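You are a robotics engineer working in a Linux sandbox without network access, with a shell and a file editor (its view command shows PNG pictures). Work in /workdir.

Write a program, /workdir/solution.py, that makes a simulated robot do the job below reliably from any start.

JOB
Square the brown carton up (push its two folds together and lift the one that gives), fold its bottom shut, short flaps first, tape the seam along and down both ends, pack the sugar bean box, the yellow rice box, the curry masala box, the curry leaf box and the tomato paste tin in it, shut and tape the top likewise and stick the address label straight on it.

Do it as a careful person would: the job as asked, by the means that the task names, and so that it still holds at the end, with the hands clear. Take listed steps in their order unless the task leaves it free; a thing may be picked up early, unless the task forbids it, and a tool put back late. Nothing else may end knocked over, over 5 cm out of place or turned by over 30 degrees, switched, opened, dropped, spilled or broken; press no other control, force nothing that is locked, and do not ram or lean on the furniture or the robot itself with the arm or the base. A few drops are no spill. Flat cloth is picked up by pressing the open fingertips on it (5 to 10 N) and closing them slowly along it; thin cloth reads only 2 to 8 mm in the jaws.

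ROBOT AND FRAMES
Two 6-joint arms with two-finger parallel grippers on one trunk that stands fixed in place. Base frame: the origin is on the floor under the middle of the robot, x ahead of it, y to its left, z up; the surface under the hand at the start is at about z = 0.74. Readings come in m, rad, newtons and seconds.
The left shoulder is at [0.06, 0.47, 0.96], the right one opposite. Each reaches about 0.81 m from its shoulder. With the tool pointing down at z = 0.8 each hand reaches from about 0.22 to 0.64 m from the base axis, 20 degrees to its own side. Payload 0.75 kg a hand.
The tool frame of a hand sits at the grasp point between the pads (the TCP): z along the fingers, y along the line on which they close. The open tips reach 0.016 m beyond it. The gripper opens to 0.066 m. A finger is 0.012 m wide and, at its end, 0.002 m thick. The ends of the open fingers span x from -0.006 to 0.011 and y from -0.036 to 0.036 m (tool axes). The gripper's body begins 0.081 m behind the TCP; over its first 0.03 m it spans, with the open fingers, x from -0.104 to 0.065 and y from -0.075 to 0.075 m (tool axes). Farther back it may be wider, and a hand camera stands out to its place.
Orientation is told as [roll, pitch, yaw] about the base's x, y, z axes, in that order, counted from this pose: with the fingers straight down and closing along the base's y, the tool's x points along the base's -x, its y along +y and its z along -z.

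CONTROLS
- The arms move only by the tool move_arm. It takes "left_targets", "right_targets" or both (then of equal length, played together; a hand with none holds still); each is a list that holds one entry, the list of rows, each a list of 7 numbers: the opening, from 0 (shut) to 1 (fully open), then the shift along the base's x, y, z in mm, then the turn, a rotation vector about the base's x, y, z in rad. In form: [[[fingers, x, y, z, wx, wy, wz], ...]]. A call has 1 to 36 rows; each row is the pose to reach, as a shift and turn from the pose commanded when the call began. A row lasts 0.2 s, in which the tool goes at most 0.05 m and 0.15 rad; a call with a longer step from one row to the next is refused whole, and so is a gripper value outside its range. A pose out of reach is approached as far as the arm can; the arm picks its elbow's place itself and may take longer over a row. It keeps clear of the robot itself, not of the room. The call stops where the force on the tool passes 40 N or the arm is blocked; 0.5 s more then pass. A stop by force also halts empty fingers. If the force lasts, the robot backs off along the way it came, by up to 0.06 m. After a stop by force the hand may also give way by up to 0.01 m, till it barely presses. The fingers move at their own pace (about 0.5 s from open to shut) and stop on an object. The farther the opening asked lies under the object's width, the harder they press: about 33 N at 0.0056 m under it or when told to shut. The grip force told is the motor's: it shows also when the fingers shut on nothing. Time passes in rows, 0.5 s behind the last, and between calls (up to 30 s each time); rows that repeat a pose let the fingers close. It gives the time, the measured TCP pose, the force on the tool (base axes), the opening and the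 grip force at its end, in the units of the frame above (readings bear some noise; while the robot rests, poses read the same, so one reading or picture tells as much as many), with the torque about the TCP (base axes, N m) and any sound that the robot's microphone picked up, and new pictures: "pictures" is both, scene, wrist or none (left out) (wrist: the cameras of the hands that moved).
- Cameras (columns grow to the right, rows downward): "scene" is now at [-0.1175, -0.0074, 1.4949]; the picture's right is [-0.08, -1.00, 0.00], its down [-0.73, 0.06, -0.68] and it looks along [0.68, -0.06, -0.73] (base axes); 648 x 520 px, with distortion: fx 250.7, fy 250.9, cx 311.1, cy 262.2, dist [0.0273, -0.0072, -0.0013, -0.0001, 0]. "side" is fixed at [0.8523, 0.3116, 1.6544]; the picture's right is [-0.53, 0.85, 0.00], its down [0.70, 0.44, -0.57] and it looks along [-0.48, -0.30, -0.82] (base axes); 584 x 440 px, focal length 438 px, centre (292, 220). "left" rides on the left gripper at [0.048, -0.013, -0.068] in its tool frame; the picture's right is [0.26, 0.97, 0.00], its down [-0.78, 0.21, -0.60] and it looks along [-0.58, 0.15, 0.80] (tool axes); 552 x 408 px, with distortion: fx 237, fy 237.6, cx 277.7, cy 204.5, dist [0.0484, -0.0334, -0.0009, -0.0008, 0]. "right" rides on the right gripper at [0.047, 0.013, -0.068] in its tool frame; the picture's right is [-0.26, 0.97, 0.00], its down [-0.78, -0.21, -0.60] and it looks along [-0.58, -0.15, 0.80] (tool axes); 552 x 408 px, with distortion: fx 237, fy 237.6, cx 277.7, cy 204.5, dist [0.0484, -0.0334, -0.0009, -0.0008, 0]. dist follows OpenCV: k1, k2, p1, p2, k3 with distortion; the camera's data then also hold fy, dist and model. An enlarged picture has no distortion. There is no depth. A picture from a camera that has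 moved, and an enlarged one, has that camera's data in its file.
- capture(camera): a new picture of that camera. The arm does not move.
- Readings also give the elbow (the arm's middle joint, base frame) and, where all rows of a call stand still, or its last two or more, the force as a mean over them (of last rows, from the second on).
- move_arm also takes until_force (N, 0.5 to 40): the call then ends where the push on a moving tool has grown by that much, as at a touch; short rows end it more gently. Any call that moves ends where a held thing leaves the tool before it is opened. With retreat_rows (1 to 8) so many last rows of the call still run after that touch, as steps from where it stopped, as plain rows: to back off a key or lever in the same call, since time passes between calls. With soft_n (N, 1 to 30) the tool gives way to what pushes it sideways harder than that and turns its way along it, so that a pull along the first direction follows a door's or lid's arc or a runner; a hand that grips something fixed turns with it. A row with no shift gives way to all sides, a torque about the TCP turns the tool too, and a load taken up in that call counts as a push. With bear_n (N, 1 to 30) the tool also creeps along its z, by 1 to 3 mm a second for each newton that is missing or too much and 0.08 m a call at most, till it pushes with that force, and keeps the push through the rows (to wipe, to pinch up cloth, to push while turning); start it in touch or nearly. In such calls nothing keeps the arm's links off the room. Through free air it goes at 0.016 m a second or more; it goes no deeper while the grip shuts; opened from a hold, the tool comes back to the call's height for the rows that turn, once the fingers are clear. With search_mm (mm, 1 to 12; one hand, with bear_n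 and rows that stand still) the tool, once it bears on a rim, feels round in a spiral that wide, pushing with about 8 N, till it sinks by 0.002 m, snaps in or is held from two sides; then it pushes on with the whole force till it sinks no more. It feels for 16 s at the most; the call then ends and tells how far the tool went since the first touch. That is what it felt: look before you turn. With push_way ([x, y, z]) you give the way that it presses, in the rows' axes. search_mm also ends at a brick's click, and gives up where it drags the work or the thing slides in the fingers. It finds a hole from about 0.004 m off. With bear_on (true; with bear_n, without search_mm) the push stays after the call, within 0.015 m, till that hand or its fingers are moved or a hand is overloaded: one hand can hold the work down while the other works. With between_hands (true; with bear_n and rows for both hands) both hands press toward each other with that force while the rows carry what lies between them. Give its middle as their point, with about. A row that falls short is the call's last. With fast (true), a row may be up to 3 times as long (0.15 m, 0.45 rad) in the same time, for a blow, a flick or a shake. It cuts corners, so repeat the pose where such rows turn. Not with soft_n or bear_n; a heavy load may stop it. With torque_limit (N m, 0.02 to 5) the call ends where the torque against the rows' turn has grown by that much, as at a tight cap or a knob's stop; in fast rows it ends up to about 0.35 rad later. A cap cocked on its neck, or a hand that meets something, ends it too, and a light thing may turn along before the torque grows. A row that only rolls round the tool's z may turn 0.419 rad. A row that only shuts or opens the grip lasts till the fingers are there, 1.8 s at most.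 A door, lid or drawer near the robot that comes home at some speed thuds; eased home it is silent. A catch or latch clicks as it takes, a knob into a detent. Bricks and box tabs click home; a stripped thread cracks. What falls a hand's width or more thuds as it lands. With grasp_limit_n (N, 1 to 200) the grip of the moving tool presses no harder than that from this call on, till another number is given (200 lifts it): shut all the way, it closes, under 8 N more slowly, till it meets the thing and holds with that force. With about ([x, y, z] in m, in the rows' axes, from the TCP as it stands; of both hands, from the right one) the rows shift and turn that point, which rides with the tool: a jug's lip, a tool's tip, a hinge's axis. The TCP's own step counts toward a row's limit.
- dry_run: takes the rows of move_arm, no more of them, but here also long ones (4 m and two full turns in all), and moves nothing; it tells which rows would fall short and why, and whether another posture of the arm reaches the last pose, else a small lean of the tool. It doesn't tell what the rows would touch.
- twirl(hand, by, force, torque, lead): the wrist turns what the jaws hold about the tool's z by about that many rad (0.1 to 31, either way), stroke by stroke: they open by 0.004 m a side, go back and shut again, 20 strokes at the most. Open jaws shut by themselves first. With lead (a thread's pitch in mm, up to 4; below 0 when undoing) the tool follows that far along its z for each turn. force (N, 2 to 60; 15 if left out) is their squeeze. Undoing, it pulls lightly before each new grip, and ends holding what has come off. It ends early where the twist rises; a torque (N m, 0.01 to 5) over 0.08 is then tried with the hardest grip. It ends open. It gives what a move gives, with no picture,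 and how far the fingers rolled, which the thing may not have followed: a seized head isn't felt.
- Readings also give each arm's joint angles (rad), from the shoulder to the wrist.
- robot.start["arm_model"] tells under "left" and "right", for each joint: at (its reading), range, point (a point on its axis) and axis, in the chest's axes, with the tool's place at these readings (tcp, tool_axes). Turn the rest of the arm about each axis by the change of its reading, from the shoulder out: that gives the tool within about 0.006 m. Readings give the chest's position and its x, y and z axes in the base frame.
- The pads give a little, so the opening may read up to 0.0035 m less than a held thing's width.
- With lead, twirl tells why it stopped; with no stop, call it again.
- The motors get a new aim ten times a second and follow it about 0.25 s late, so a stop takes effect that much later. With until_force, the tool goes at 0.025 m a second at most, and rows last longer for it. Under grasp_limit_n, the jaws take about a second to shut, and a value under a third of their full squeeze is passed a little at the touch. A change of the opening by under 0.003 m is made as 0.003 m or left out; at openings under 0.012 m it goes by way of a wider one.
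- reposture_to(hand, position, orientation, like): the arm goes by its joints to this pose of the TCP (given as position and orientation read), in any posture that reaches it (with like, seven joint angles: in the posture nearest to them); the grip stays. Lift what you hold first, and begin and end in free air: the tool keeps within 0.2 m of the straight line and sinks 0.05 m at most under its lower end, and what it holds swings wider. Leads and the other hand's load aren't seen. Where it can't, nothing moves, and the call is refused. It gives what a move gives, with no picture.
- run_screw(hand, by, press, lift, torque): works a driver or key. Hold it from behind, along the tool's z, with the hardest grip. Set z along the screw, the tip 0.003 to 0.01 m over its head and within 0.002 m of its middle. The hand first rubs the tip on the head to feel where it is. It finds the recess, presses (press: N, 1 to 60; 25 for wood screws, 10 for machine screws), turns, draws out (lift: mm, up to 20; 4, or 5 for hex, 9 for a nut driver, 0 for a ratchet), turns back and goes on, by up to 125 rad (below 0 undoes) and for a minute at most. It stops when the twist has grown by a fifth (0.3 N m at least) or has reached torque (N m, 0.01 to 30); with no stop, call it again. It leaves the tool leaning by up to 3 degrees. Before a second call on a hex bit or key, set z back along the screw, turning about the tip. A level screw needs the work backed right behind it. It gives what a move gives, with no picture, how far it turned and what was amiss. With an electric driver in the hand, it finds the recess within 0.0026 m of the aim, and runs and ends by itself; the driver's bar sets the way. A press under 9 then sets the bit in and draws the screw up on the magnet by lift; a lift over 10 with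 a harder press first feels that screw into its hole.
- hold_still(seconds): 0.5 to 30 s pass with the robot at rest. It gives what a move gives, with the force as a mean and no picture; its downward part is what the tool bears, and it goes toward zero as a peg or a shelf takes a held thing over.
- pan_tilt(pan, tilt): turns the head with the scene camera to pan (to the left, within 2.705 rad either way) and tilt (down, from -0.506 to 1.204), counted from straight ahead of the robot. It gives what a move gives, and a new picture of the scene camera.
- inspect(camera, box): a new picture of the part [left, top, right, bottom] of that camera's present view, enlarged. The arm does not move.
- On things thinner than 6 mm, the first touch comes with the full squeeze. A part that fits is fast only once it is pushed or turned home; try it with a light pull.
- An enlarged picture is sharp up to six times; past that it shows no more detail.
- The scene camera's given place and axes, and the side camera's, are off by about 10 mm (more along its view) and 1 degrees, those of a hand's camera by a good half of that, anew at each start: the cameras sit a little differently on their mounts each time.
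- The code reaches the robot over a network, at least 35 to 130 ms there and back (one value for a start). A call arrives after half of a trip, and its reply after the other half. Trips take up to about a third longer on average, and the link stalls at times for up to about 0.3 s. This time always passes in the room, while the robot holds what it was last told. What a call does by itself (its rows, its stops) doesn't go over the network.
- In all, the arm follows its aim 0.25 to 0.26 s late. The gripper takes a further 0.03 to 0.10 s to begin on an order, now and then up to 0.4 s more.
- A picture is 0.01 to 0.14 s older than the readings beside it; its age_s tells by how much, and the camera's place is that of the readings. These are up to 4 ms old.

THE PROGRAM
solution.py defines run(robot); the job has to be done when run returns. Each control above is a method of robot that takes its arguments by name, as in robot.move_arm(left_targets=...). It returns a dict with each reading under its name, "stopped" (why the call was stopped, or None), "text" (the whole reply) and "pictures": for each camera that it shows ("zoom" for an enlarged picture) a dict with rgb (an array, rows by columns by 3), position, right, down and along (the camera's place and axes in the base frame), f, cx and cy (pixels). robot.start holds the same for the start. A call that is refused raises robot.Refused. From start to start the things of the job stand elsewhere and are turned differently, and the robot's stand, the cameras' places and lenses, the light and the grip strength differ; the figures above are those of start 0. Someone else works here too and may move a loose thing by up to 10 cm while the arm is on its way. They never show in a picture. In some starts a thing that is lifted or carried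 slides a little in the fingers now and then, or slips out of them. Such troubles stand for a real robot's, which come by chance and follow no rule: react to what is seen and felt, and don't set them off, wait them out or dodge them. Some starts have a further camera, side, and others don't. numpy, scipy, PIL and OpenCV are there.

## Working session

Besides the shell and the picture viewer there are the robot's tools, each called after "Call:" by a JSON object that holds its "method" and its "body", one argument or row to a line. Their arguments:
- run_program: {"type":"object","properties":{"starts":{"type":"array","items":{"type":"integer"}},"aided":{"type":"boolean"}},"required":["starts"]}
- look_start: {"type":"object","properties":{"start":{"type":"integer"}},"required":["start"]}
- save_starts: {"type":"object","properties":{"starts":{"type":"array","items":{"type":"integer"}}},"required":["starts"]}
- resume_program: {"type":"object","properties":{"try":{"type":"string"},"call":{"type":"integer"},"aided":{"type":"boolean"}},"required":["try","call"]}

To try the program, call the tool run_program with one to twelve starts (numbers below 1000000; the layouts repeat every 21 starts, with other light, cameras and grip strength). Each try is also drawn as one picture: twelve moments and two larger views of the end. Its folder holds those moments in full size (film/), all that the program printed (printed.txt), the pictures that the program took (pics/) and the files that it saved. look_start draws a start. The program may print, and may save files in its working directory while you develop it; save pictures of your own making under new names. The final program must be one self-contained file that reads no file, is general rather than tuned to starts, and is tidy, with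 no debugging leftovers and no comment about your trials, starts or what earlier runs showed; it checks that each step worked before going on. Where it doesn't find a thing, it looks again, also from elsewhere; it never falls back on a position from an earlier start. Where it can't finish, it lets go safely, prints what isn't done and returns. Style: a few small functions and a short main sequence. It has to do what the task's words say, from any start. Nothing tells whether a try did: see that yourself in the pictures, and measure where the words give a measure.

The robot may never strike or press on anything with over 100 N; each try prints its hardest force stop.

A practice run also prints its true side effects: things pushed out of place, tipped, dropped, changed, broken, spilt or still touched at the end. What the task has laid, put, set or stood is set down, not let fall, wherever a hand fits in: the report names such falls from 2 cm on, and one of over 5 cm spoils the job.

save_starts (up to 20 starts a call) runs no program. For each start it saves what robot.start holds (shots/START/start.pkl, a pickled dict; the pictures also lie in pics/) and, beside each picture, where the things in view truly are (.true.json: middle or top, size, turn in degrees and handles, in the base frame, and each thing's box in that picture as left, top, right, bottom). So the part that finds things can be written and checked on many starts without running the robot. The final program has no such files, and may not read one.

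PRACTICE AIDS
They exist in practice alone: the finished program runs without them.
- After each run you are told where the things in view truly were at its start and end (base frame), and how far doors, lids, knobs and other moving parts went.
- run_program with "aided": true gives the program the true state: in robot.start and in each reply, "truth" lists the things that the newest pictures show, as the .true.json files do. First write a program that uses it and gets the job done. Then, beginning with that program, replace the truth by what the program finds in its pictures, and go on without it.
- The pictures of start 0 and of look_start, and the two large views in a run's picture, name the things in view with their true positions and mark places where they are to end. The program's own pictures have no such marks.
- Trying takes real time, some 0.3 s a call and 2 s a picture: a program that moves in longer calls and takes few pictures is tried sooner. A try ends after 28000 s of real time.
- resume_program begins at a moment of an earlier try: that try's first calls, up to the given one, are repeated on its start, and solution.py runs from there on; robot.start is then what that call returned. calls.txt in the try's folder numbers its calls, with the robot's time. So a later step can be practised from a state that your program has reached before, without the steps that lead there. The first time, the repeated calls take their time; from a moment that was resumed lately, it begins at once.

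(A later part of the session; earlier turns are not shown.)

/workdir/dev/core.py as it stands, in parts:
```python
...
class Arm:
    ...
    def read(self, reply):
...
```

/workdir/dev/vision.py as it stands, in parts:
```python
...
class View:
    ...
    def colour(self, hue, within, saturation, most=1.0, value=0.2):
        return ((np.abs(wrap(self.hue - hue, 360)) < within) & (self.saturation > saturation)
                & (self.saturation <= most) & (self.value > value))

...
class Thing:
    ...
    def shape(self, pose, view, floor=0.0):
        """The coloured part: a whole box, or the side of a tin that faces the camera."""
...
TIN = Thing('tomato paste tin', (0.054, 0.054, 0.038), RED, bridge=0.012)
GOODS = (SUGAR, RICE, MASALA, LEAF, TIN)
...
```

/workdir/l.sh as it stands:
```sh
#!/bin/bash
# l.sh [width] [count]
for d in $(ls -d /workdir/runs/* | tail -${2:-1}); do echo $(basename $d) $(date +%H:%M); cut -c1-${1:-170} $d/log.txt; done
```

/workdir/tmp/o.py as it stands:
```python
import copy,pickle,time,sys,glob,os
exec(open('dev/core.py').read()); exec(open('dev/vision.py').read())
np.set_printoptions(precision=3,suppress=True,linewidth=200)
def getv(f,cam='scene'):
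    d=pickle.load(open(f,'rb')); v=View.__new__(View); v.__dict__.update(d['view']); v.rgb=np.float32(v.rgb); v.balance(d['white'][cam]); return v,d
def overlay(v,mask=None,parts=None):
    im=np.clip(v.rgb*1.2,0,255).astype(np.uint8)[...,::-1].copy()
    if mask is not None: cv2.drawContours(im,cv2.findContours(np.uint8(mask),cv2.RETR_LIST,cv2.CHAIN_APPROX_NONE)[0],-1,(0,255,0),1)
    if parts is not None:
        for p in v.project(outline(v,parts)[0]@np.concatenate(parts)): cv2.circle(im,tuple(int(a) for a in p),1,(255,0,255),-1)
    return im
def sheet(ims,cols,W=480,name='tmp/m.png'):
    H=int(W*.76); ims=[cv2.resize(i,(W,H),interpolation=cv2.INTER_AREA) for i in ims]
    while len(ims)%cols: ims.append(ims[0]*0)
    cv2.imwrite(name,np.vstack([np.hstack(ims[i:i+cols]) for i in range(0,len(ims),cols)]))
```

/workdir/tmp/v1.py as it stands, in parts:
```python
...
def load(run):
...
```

Call:
{"method": "resume_program", "body": {
  "try": "058_start0",
  "call": 246,
  "aided": true
}}

```text
start 0: the program ran to its end; ended at 592 s after 136 calls; force stops 0; side effects: pk carton is still touched; picture: runs/060_start0/film.png
truly, at the start (base frame, m): brown carton middle [0.35, -0.03, 0.742], turned -81.0 degrees; sugar bean box middle [0.329, 0.158, 0.761], turned 20.0 degrees; brown carton inside top [0.306, -0.037, 0.828], turned -81.0 degrees; yellow rice box middle [0.282, 0.334, 0.761], turned -127.0 degrees; curry masala box middle [0.521, 0.071, 0.755], turned 15.0 degrees; curry leaf box middle [0.45, 0.199, 0.754], turned -3.0 degrees; tomato paste tin middle [0.252, -0.398, 0.759], turned -117.0 degrees; address label middle [0.581, 0.265, 0.815], turned -123.0 degrees; brown carton left wall middle [0.344, 0.005, 0.749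], turned to 2.0 degrees (shut 90.0, open 0.0); brown carton front bottom flap middle [0.257, -0.045, 0.742], turned to 0.0 degrees (shut 90.0, open 0.0); brown carton left bottom flap middle [0.255, -0.01, 0.749], turned to 0.0 degrees (shut 90.0, open 0.0); brown carton back wall middle [0.378, -0.197, 0.752], turned to 178.0 degrees (shut 90.0, open 0.0); brown carton left top flap middle [0.433, 0.02, 0.749], turned to 0.0 degrees (shut 90.0, open 0.0); brown carton front top flap middle [0.442, -0.014, 0.742], turned to 0.0 degrees (shut 90.0, open 0.0); brown carton back bottom flap middle [0.285, -0.213, 0.752], turned to 0.0 degrees (shut 90.0, open 0.0); brown carton back top flap middle [0.47, -0.182, 0.752], turned to 0.0 degrees (shut 90.0, open 0.0)
truly, at the end (base frame, m): brown carton middle [0.265, -0.128, 0.792], turned 138.0 degrees; sugar bean box middle [0.26, -0.019, 0.768], turned 51.0 degrees; brown carton inside top [0.322, -0.063, 0.748], turned 138.0 degrees; yellow rice box middle [0.319, -0.062, 0.764], turned -130.0 degrees; curry masala box middle [0.298, -0.007, 0.804], turned -109.0 degrees; curry leaf box middle [0.447, 0.249, 0.763], turned 5.0 degrees; tomato paste tin middle [0.317, -0.082, 0.804], turned -51.0 degrees; address label middle [0.581, 0.265, 0.815], turned -123.0 degrees; red tape gun middle [0.437, -0.388, 0.769], turned 19.0 degrees; brown carton front top flap middle [0.249, -0.146, 0.879], turned to -33.9 degrees (shut 90.0, open 0.0); brown carton left top flap middle [0.412, -0.142, 0.882], turned to 0.0 degrees (shut 90.0, open 0.0); brown carton left wall middle [0.412, -0.142, 0.792], turned to 88.0 degrees (shut 90.0, open 0.0); label feeder middle [0.603, 0.251, 0.777], turned -123.0 degrees; brown carton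 back top flap middle [0.399, 0.032, 0.869], turned to -53.2 degrees (shut 90.0, open 0.0); brown carton left bottom flap middle [0.378, -0.114, 0.745], turned to 89.7 degrees (shut 90.0, open 0.0); brown carton right top flap middle [0.229, 0.02, 0.882], turned to 0.1 degrees (shut 90.0, open 0.0)
truly, parts that move: brown carton left wall turns from 90 (shut) to 0 (open) degrees: 2 at the start, 2 to 88.1 on the way, 88 at the end; brown carton front bottom flap turns from 90 (shut) to 0 (open) degrees: 0 at the start, 0 to 90.2 on the way, 90 at the end; brown carton left bottom flap turns from 90 (shut) to 0 (open) degrees: 0 at the start, 0 to 90 on the way, 89.7 at the end; brown carton back wall turns from 90 (shut) to 0 (open) degrees: 178 at the start, 91.9 to 178 on the way, 92 at the end; brown carton left top flap turns from 90 (shut) to 0 (open) degrees: 0 at the start, 0 to 0 on the way, 0 at the end; brown carton front top flap turns from 90 (shut) to 0 (open) degrees: 0 at the start, -33.9 to 0 on the way, -33.9 at the end; brown carton back bottom flap turns from 90 (shut) to 0 (open) degrees: 0 at the start, 0 to 90.3 on the way, 90 at the end; brown carton back top flap turns from 90 (shut) to 0 (open) degrees: 0 at the start, -104.4 to 0 on the way, -53.2 at the end
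```

```bash
cd /workdir; ./l.sh 260
```

```text
060_start0 03:15
[ 0.5848  0.2718 -0.5651] [ 0.3657 -0.4281  0.3269]
sugar bean box [0.3331 0.1752 0.2155] left 0.01
[250] sugar bean box [[[0.33, 0.17, 0.761], 11.0, 0]]
  seen 0 None (0.9507072669547266, np.float64(0.9923076923076923))
  seen 0.5 None (0.9507072669547266, np.float64(0.9923076923076923))
  seen 0.75 None (0.623999636474561, np.float64(0.2644628099173554))
[260] down l p[0.335 0.178 0.775] dp[ 0 -1  0] dR[0.2 0.2 0. ] f[ 1 -1  2] w0.0657 q[ 0.6  0.6  1.8  0.6  1.  -2.7]
[261] shut l p[0.334 0.178 0.773] dp[-1 -1 -2] dR[0.  0.  0.3] f[0 0 4] w0.0589 q[ 0.6  0.6  1.8  0.6  1.  -2.7]
[263] sugar bean box [[[0.338, 0.252, 0.957], 10.0, 8]]
[263] up l p[0.343 0.258 0.974] dp[ 0  0 -1] dR[-0.3 -0.   0.1] f[ 0 -1 -6] w0.0561 q[ 0.4  0.2  1.7  0.4  1.5 -2.6]
drop 0.0093
[268] sugar bean box [[[0.316, -0.021, 0.786], 65.0, 21]]
[268] low l p[ 0.326 -0.021  0.8  ] dp[ 0  1 -4] dR[ 0.3  0.1 -0.1] f[-7 10 -1] w0.0561 q[ 0.9  1.   0.9  0.4  1.3 -1.1]
[269] set l p[ 0.326 -0.022  0.794] dp[ 0  0 -4] dR[ 0.2 -0.1 -0.1] f[ 2 -2  1] w0.0561 q[ 0.9  1.   0.9  0.4  1.3 -1.1]
locate [ 0.3802 -0.0309] [158.9 -33.4 -33. ] 0.83
[273]  ftf=-34 ktf=-34 ltf=0 rtf=0 ([0.35, -0.118, 0.792], 158.0, 90)
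('sugar bean b', array([ 0.066, -0.013,  0.021]), 68.0, 0)
yellow rice box [0.284  0.3379 0.9184] left 0.01
[275] yellow rice box [[[0.282, 0.334, 0.761], -127.0, 0]]
  seen 0 [0.2746 0.3229 0.9404] (0.7734574516823141, np.float64(0.6893203883495146))
  seen 0.5 [0.2842 0.3364 0.9359] (0.8297371900102112, np.float64(1.0))
  seen 0.75 [0.2839 0.3363 0.9335] (0.8491686706429186, np.float64(0.9514563106796117))
[287] down l p[0.282 0.335 0.774] dp[ 0 -1 -2] dR[-0.1  0.  -0.2] f[ 1 -1  2] w0.0648 q[ 0.4  0.2  2.4  0.3  0.5 -2.1]
[288] shut l p[0.282 0.336 0.774] dp[-1 -1 -2] dR[ 0.1  0.  -0.1] f[3 0 8] w0.0552 q[ 0.4  0.2  2.4  0.3  0.5 -2.1]
[290] yellow rice box [[[0.284, 0.339, 0.962], -127.0, 1]]
[290] up l p[0.287 0.339 0.975] dp[2 0 0] dR[-0.2 -0.2  0.1] f[ 1 -1 -6] w0.0552 q[ 0.4 -0.3  2.1  0.2  1.3 -1.9]
drop 0.01
[295] yellow rice box [[[0.384, -0.04, 0.772], -111.0, 1]]
[295] low l p[ 0.389 -0.038  0.782] dp[-2  3 -4] dR[ 0.5  0.6 -0.1] f[0 1 0] w0.0552 q[ 0.9  1.1  0.7  0.2  1.3 -1. ]
[296] set l p[ 0.379 -0.035  0.788] dp[4 0 7] dR[-1.1 -0.7  0.3] f[ 6 -5 11] w0.0549 q[ 1.   1.   0.9  0.2  1.2 -1. ]
locate [ 0.3773 -0.0297] [159.1 -33.3 -33.1] 0.88
[300]  ftf=-34 ktf=-34 ltf=0 rtf=0 ([0.347, -0.117, 0.792], 159.0, 90)
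('sugar bean b', array([ 0.074, -0.014,  0.021]), 70.0, 0) ('yellow rice ', array([ 0.003, -0.009,  0.018]), -110.0, 0)
curry masala box [0.5304 0.0685 0.2661] left -0.0017
[304] curry masala box [[[0.523, 0.071, 0.755], 15.0, 0]]
  seen 0 [0.5431 0.0791 0.264 ] (0.6553950952670057, np.float64(0.5137614678899083))
  seen 0.5 [0.5263 0.0748 0.2666] (0.8011830036829686, np.float64(0.9879518072289156))
  seen 0.75 [0.5263 0.0747 0.2718] (0.8186552681863181, np.float64(0.9651162790697675))
[316] down l p[0.532 0.068 0.772] dp[ 0 -2  2] dR[-0.  -0.1 -0.8] f[-8  9  4] w0.0648 q[ 0.7  1.1  0.8 -0.1  1.1  1. ]
[317] shut l p[0.534 0.068 0.772] dp[ 2 -3  1] dR[-0.2 -0.5 -1. ] f[-3  6  4] w0.0499 q[ 0.7  1.1  0.7 -0.1  1.1  1. ]
[319] curry masala box [[[0.515, 0.089, 0.954], 15.0, 1]]
[319] up l p[0.523 0.094 0.971] dp[-5 -5 -4] dR[ 0.4  0.5 -1. ] f[-10   8  -4] w0.0499 q[ 0.7  0.9  0.5 -0.1  1.6  1. ]
drop 0.01
[322] curry masala box [[[0.312, -0.014, 0.816], -110.0, 14]]
[322] low l p[ 0.322 -0.015  0.831] dp[ 1  0 -1] dR[0.  0.  0.3] f[-7 10  0] w0.0499 q[ 1.   1.   0.7  0.3  1.6 -1. ]
[323] set l p[ 0.321 -0.015  0.824] dp[ 0  0 -2] dR[ 0.1 -0.1 -0. ] f[ 3 -3  2] w0.0499 q[ 1.   1.   0.7  0.3  1.6 -1. ]
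locate [ 0.3585 -0.0394] [156.1 -43.6 -22.5] 0.23
[327]  ftf=-34 ktf=-53 lbf=90 ltf=0 lw=88 rtf=0 ([0.265, -0.128, 0.792], 138.0, 90)
('sugar bean b', array([ 0.112, -0.033,  0.021]), 50.0, 0) ('yellow rice ', array([ 0.044, -0.051,  0.018]), -130.0, 0) ('curry masala', array([ 0.069, -0.008,  0.057]), -111.0, 5)
curry leaf box [ 0.4529  0.2047 -0.0389] left 0.01
[329] curry leaf box [[[0.45, 0.199, 0.754], -3.0, 0]]
  seen 0 [ 0.4528  0.2021 -0.0529] (0.8257110740813091, np.float64(1.0))
  seen 0.5 [ 0.4534  0.2019 -0.0513] (0.912184186074979, np.float64(0.9491525423728814))
  seen 0.75 [ 0.4538  0.202  -0.051 ] (0.839453203027893, np.float64(0.706766917293233))
[341] down l p[0.458 0.198 0.78 ] dp[ 3 -6 10] dR[-1. -1. -0.] f[-4  2  3] w0.0657 q[ 0.6  0.6  1.7 -0.1  0.7  0.7]
[342] shut l p[0.459 0.203 0.77 ] dp[ 4 -2  0] dR[-0.4 -0.6  0.1] f[0 0 2] w0.0 q[ 0.6  0.6  1.7 -0.2  0.7  0.7]
[344] curry leaf box [[[0.447, 0.249, 0.763], 5.0, 90]]
[344] up l p[0.451 0.203 0.978] dp[ 0 -2  3] dR[-0.4 -0.6  0.2] f[-1  0 -4] w0.0 q[ 0.6  0.3  1.4 -0.1  1.2  0.6]
drop 0.01
[349] curry leaf box [[[0.447, 0.249, 0.763], 5.0, 90]]
[349] low l p[ 0.373 -0.028  0.833] dp[-1 -2  5] dR[-0.5 -0.1 -0. ] f[ 1 -1 -4] w0.0 q[ 1.   1.   0.7  0.   1.4 -1. ]
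[350] set l p[ 0.362 -0.022  0.821] dp[ 1 -1 -2] dR[-0.1  0.1 -0.1] f[-6  9 -1] w0.0 q[ 1.   0.9  0.8  0.   1.3 -1. ]
locate [ 0.3477 -0.0412] [156.8 -38.7 -15.8] 0.15
[354]  ftf=-34 ktf=-53 lbf=90 ltf=0 lw=88 rtf=0 ([0.265, -0.128, 0.792], 138.0, 90)
('sugar bean b', array([ 0.098, -0.021,  0.021]), 51.0, 0) ('yellow rice ', array([ 0.028, -0.037,  0.017]), -130.0, 0) ('curry masala', array([0.068, 0.005, 0.057]), -109.0, 0)
tomato paste tin [ 0.2569 -0.3928  0.    ] right 0.01
[356] tomato paste tin [[[0.252, -0.398, 0.759], -117.0, 0]]
  seen 0 None (0.6960939896153282, np.float64(0.9032258064516129))
  seen 0.5 [ 0.2609 -0.3976  0.    ] (0.8352420779805567, np.float64(0.7393939393939394))
  seen 0.75 [ 0.261  -0.3976  0.    ] (0.9071949039698175, np.float64(0.7972027972027972))
[368] down r p[ 0.254 -0.392  0.774] dp[-1  1  0] dR[-0.1  0.4 -0. ] f[1 0 2] w0.066 q[ 0.3  0.2  2.5  0.1  0.6 -2.9]
[369] shut r p[ 0.252 -0.392  0.773] dp[-3  1 -1] dR[-0.   0.3  0.3] f[3 0 6] w0.053 q[ 0.3  0.2  2.5  0.1  0.6 -2.9]
[371] tomato paste tin [[[0.258, -0.397, 0.961], -118.0, 0]]
[371] up r p[ 0.259 -0.394  0.974] dp[ 0 -2 -1] dR[-0.2 -0.1 -0.5] f[ 1 -1 -5] w0.053 q[ 0.3 -0.3  2.2  0.1  1.4 -2.8]
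drop 0.01
[377] tomato paste tin [[[0.333, -0.088, 0.815], -51.0, 8]]
[377] low r p[ 0.337 -0.091  0.83 ] dp[-2  0 -2] dR[-0.5 -0.1  0.3] f[-6 -7 -1] w0.053 q[ 0.9  0.8  1.2 -0.   1.5  2.9]
[378] set r p[ 0.322 -0.085  0.825] dp[-2  0  0] dR[-0.1  0.  -0.2] f[1 1 2] w0.053 q[1.  0.8 1.2 0.  1.5 2.9]
locate [ 0.3325 -0.0505] [147.4 -19.4 -24.8] 0.17
[382]  ftf=-34 ktf=-53 lbf=90 ltf=0 lw=88 rtf=0 ([0.265, -0.128, 0.792], 138.0, 90)
('sugar bean b', array([ 0.089, -0.014,  0.021]), 51.0, 0) ('yellow rice ', array([ 0.018, -0.03 ,  0.017]), -130.0, 0) ('curry masala', array([0.059, 0.012, 0.057]), -109.0, 0) ('tomato paste', array([ 0.012, -0.05 ,  0.057]), -51.0, 0)
checkpoint 382
```

```bash
cd /workdir; cat > tmp/p3.py <<'E'
exec(open('tmp/o.py').read())
ims=[]
for f in sorted(glob.glob(sys.argv[1]+'/v*_hand.pkl')):
    d=pickle.load(open(f,'rb')); th=[t for t in GOODS if t.name==d['name']][0]
    v,d=getv(f,'right' if th is TIN else 'left'); ims.append(overlay(v,v.colour(*th.colour),th.shape(d['pose'],v)))
sheet(ims,3,400)
E
python3 tmp/p3.py runs/060_start0; sed -n '320,346p' runs/060_start0/calls.txt | tr '\n' ';'
```

```text
320 496.2 s move_arm;321 498.7 s move_arm;322 498.8 s capture;323 499.7 s move_arm;324 501.3 s move_arm;325 504.0 s move_arm;326 506.4 s reposture_to;327 506.4 s inspect;328 506.6 s inspect;329 507.0 s capture;330 508.0 s move_arm;331 510.9 s move_arm;332 511.7 s move_arm;333 511.7 s capture;334 513.3 s move_arm;335 513.4 s capture;336 514.5 s move_arm;337 514.6 s capture;338 515.8 s move_arm;339 516.7 s move_arm;340 517.7 s move_arm;341 518.6 s move_arm;342 524.2 s move_arm;343 527.0 s move_arm;344 527.0 s capture;345 532.1 s move_arm;346 534.7 s move_arm;
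```

View /workdir/tmp/m.png

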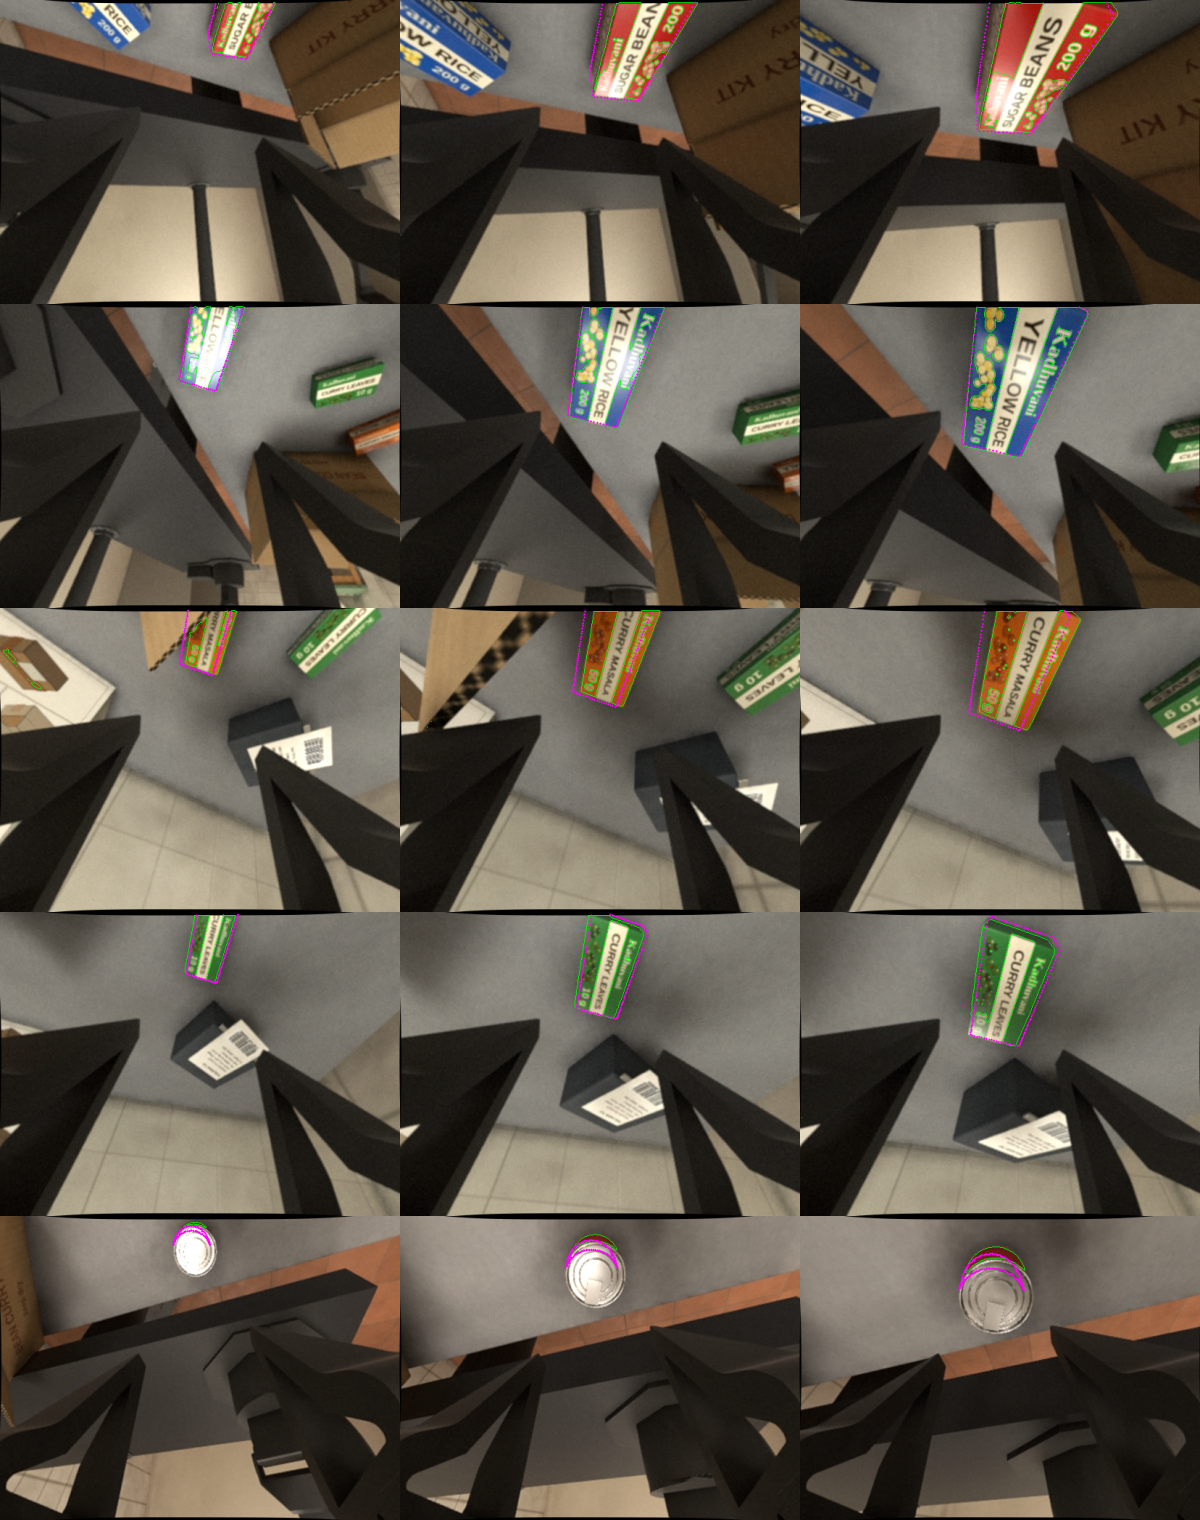

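```bash
cd /workdir; ls runs/060_start0/film runs/060_start0/pics | tr '\n' ' '; cat runs/060_start0/printed.txt | head; python3 mont.py last '35[0-9]_scene,36[0-9]_scene,36[0-9]_zoom,37[0-9]_zoom,37[0-9]_scene,38[0-9]_scene' 3 500
```

```text
runs/060_start0/film: 00_383s.png 01_384s.png 02_414s.png 03_423s.png 04_454s.png 05_471s.png 06_499s.png 07_507s.png 08_537s.png 09_546s.png 10_584s.png 11_592s.png  runs/060_start0/pics: 292_zoom.json 292_zoom.png 293_zoom.json 293_zoom.png 294_zoom.json 294_zoom.png 295_zoom.json 295_zoom.png 296_scene.json 296_scene.png 300_left.json 300_left.png 302_left.json 302_left.png 304_left.json 304_left.png 309_scene.json 309_scene.png 314_scene.json 314_scene.png 319_zoom.json 319_zoom.png 320_zoom.json 320_zoom.png 321_scene.json 321_scene.png 325_left.json 325_left.png 327_left.json 327_left.png 329_left.json 329_left.png 336_scene.json 336_scene.png 341_scene.json 341_scene.png 346_zoom.json 346_zoom.png 347_zoom.json 347_zoom.png 349_left.json 349_left.png 350_scene.json 350_scene.png 354_left.json 354_left.png 356_left.json 356_left.png 358_left.json 358_left.png 365_scene.json 365_scene.png 368_scene.json 368_scene.png 373_zoom.json 373_zoom.png 374_zoom.json 374_zoom.png 375_scene.json 375_scene.png 379_left.json 379_left.png 381_left.json 381_left.png 383_left.json 383_left.png 390_scene.json 390_scene.png 395_scene.json 395_scene.png 400_zoom.json 400_zoom.png 401_zoom.json 401_zoom.png 402_scene.json 402_scene.png 406_right.json 406_right.png 408_right.json 408_right.png 410_right.json 410_right.png 417_scene.json 417_scene.png 423_scene.json 423_scene.png 428_zoom.json 428_zoom.png /workdir/runs/060_start0 6
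```

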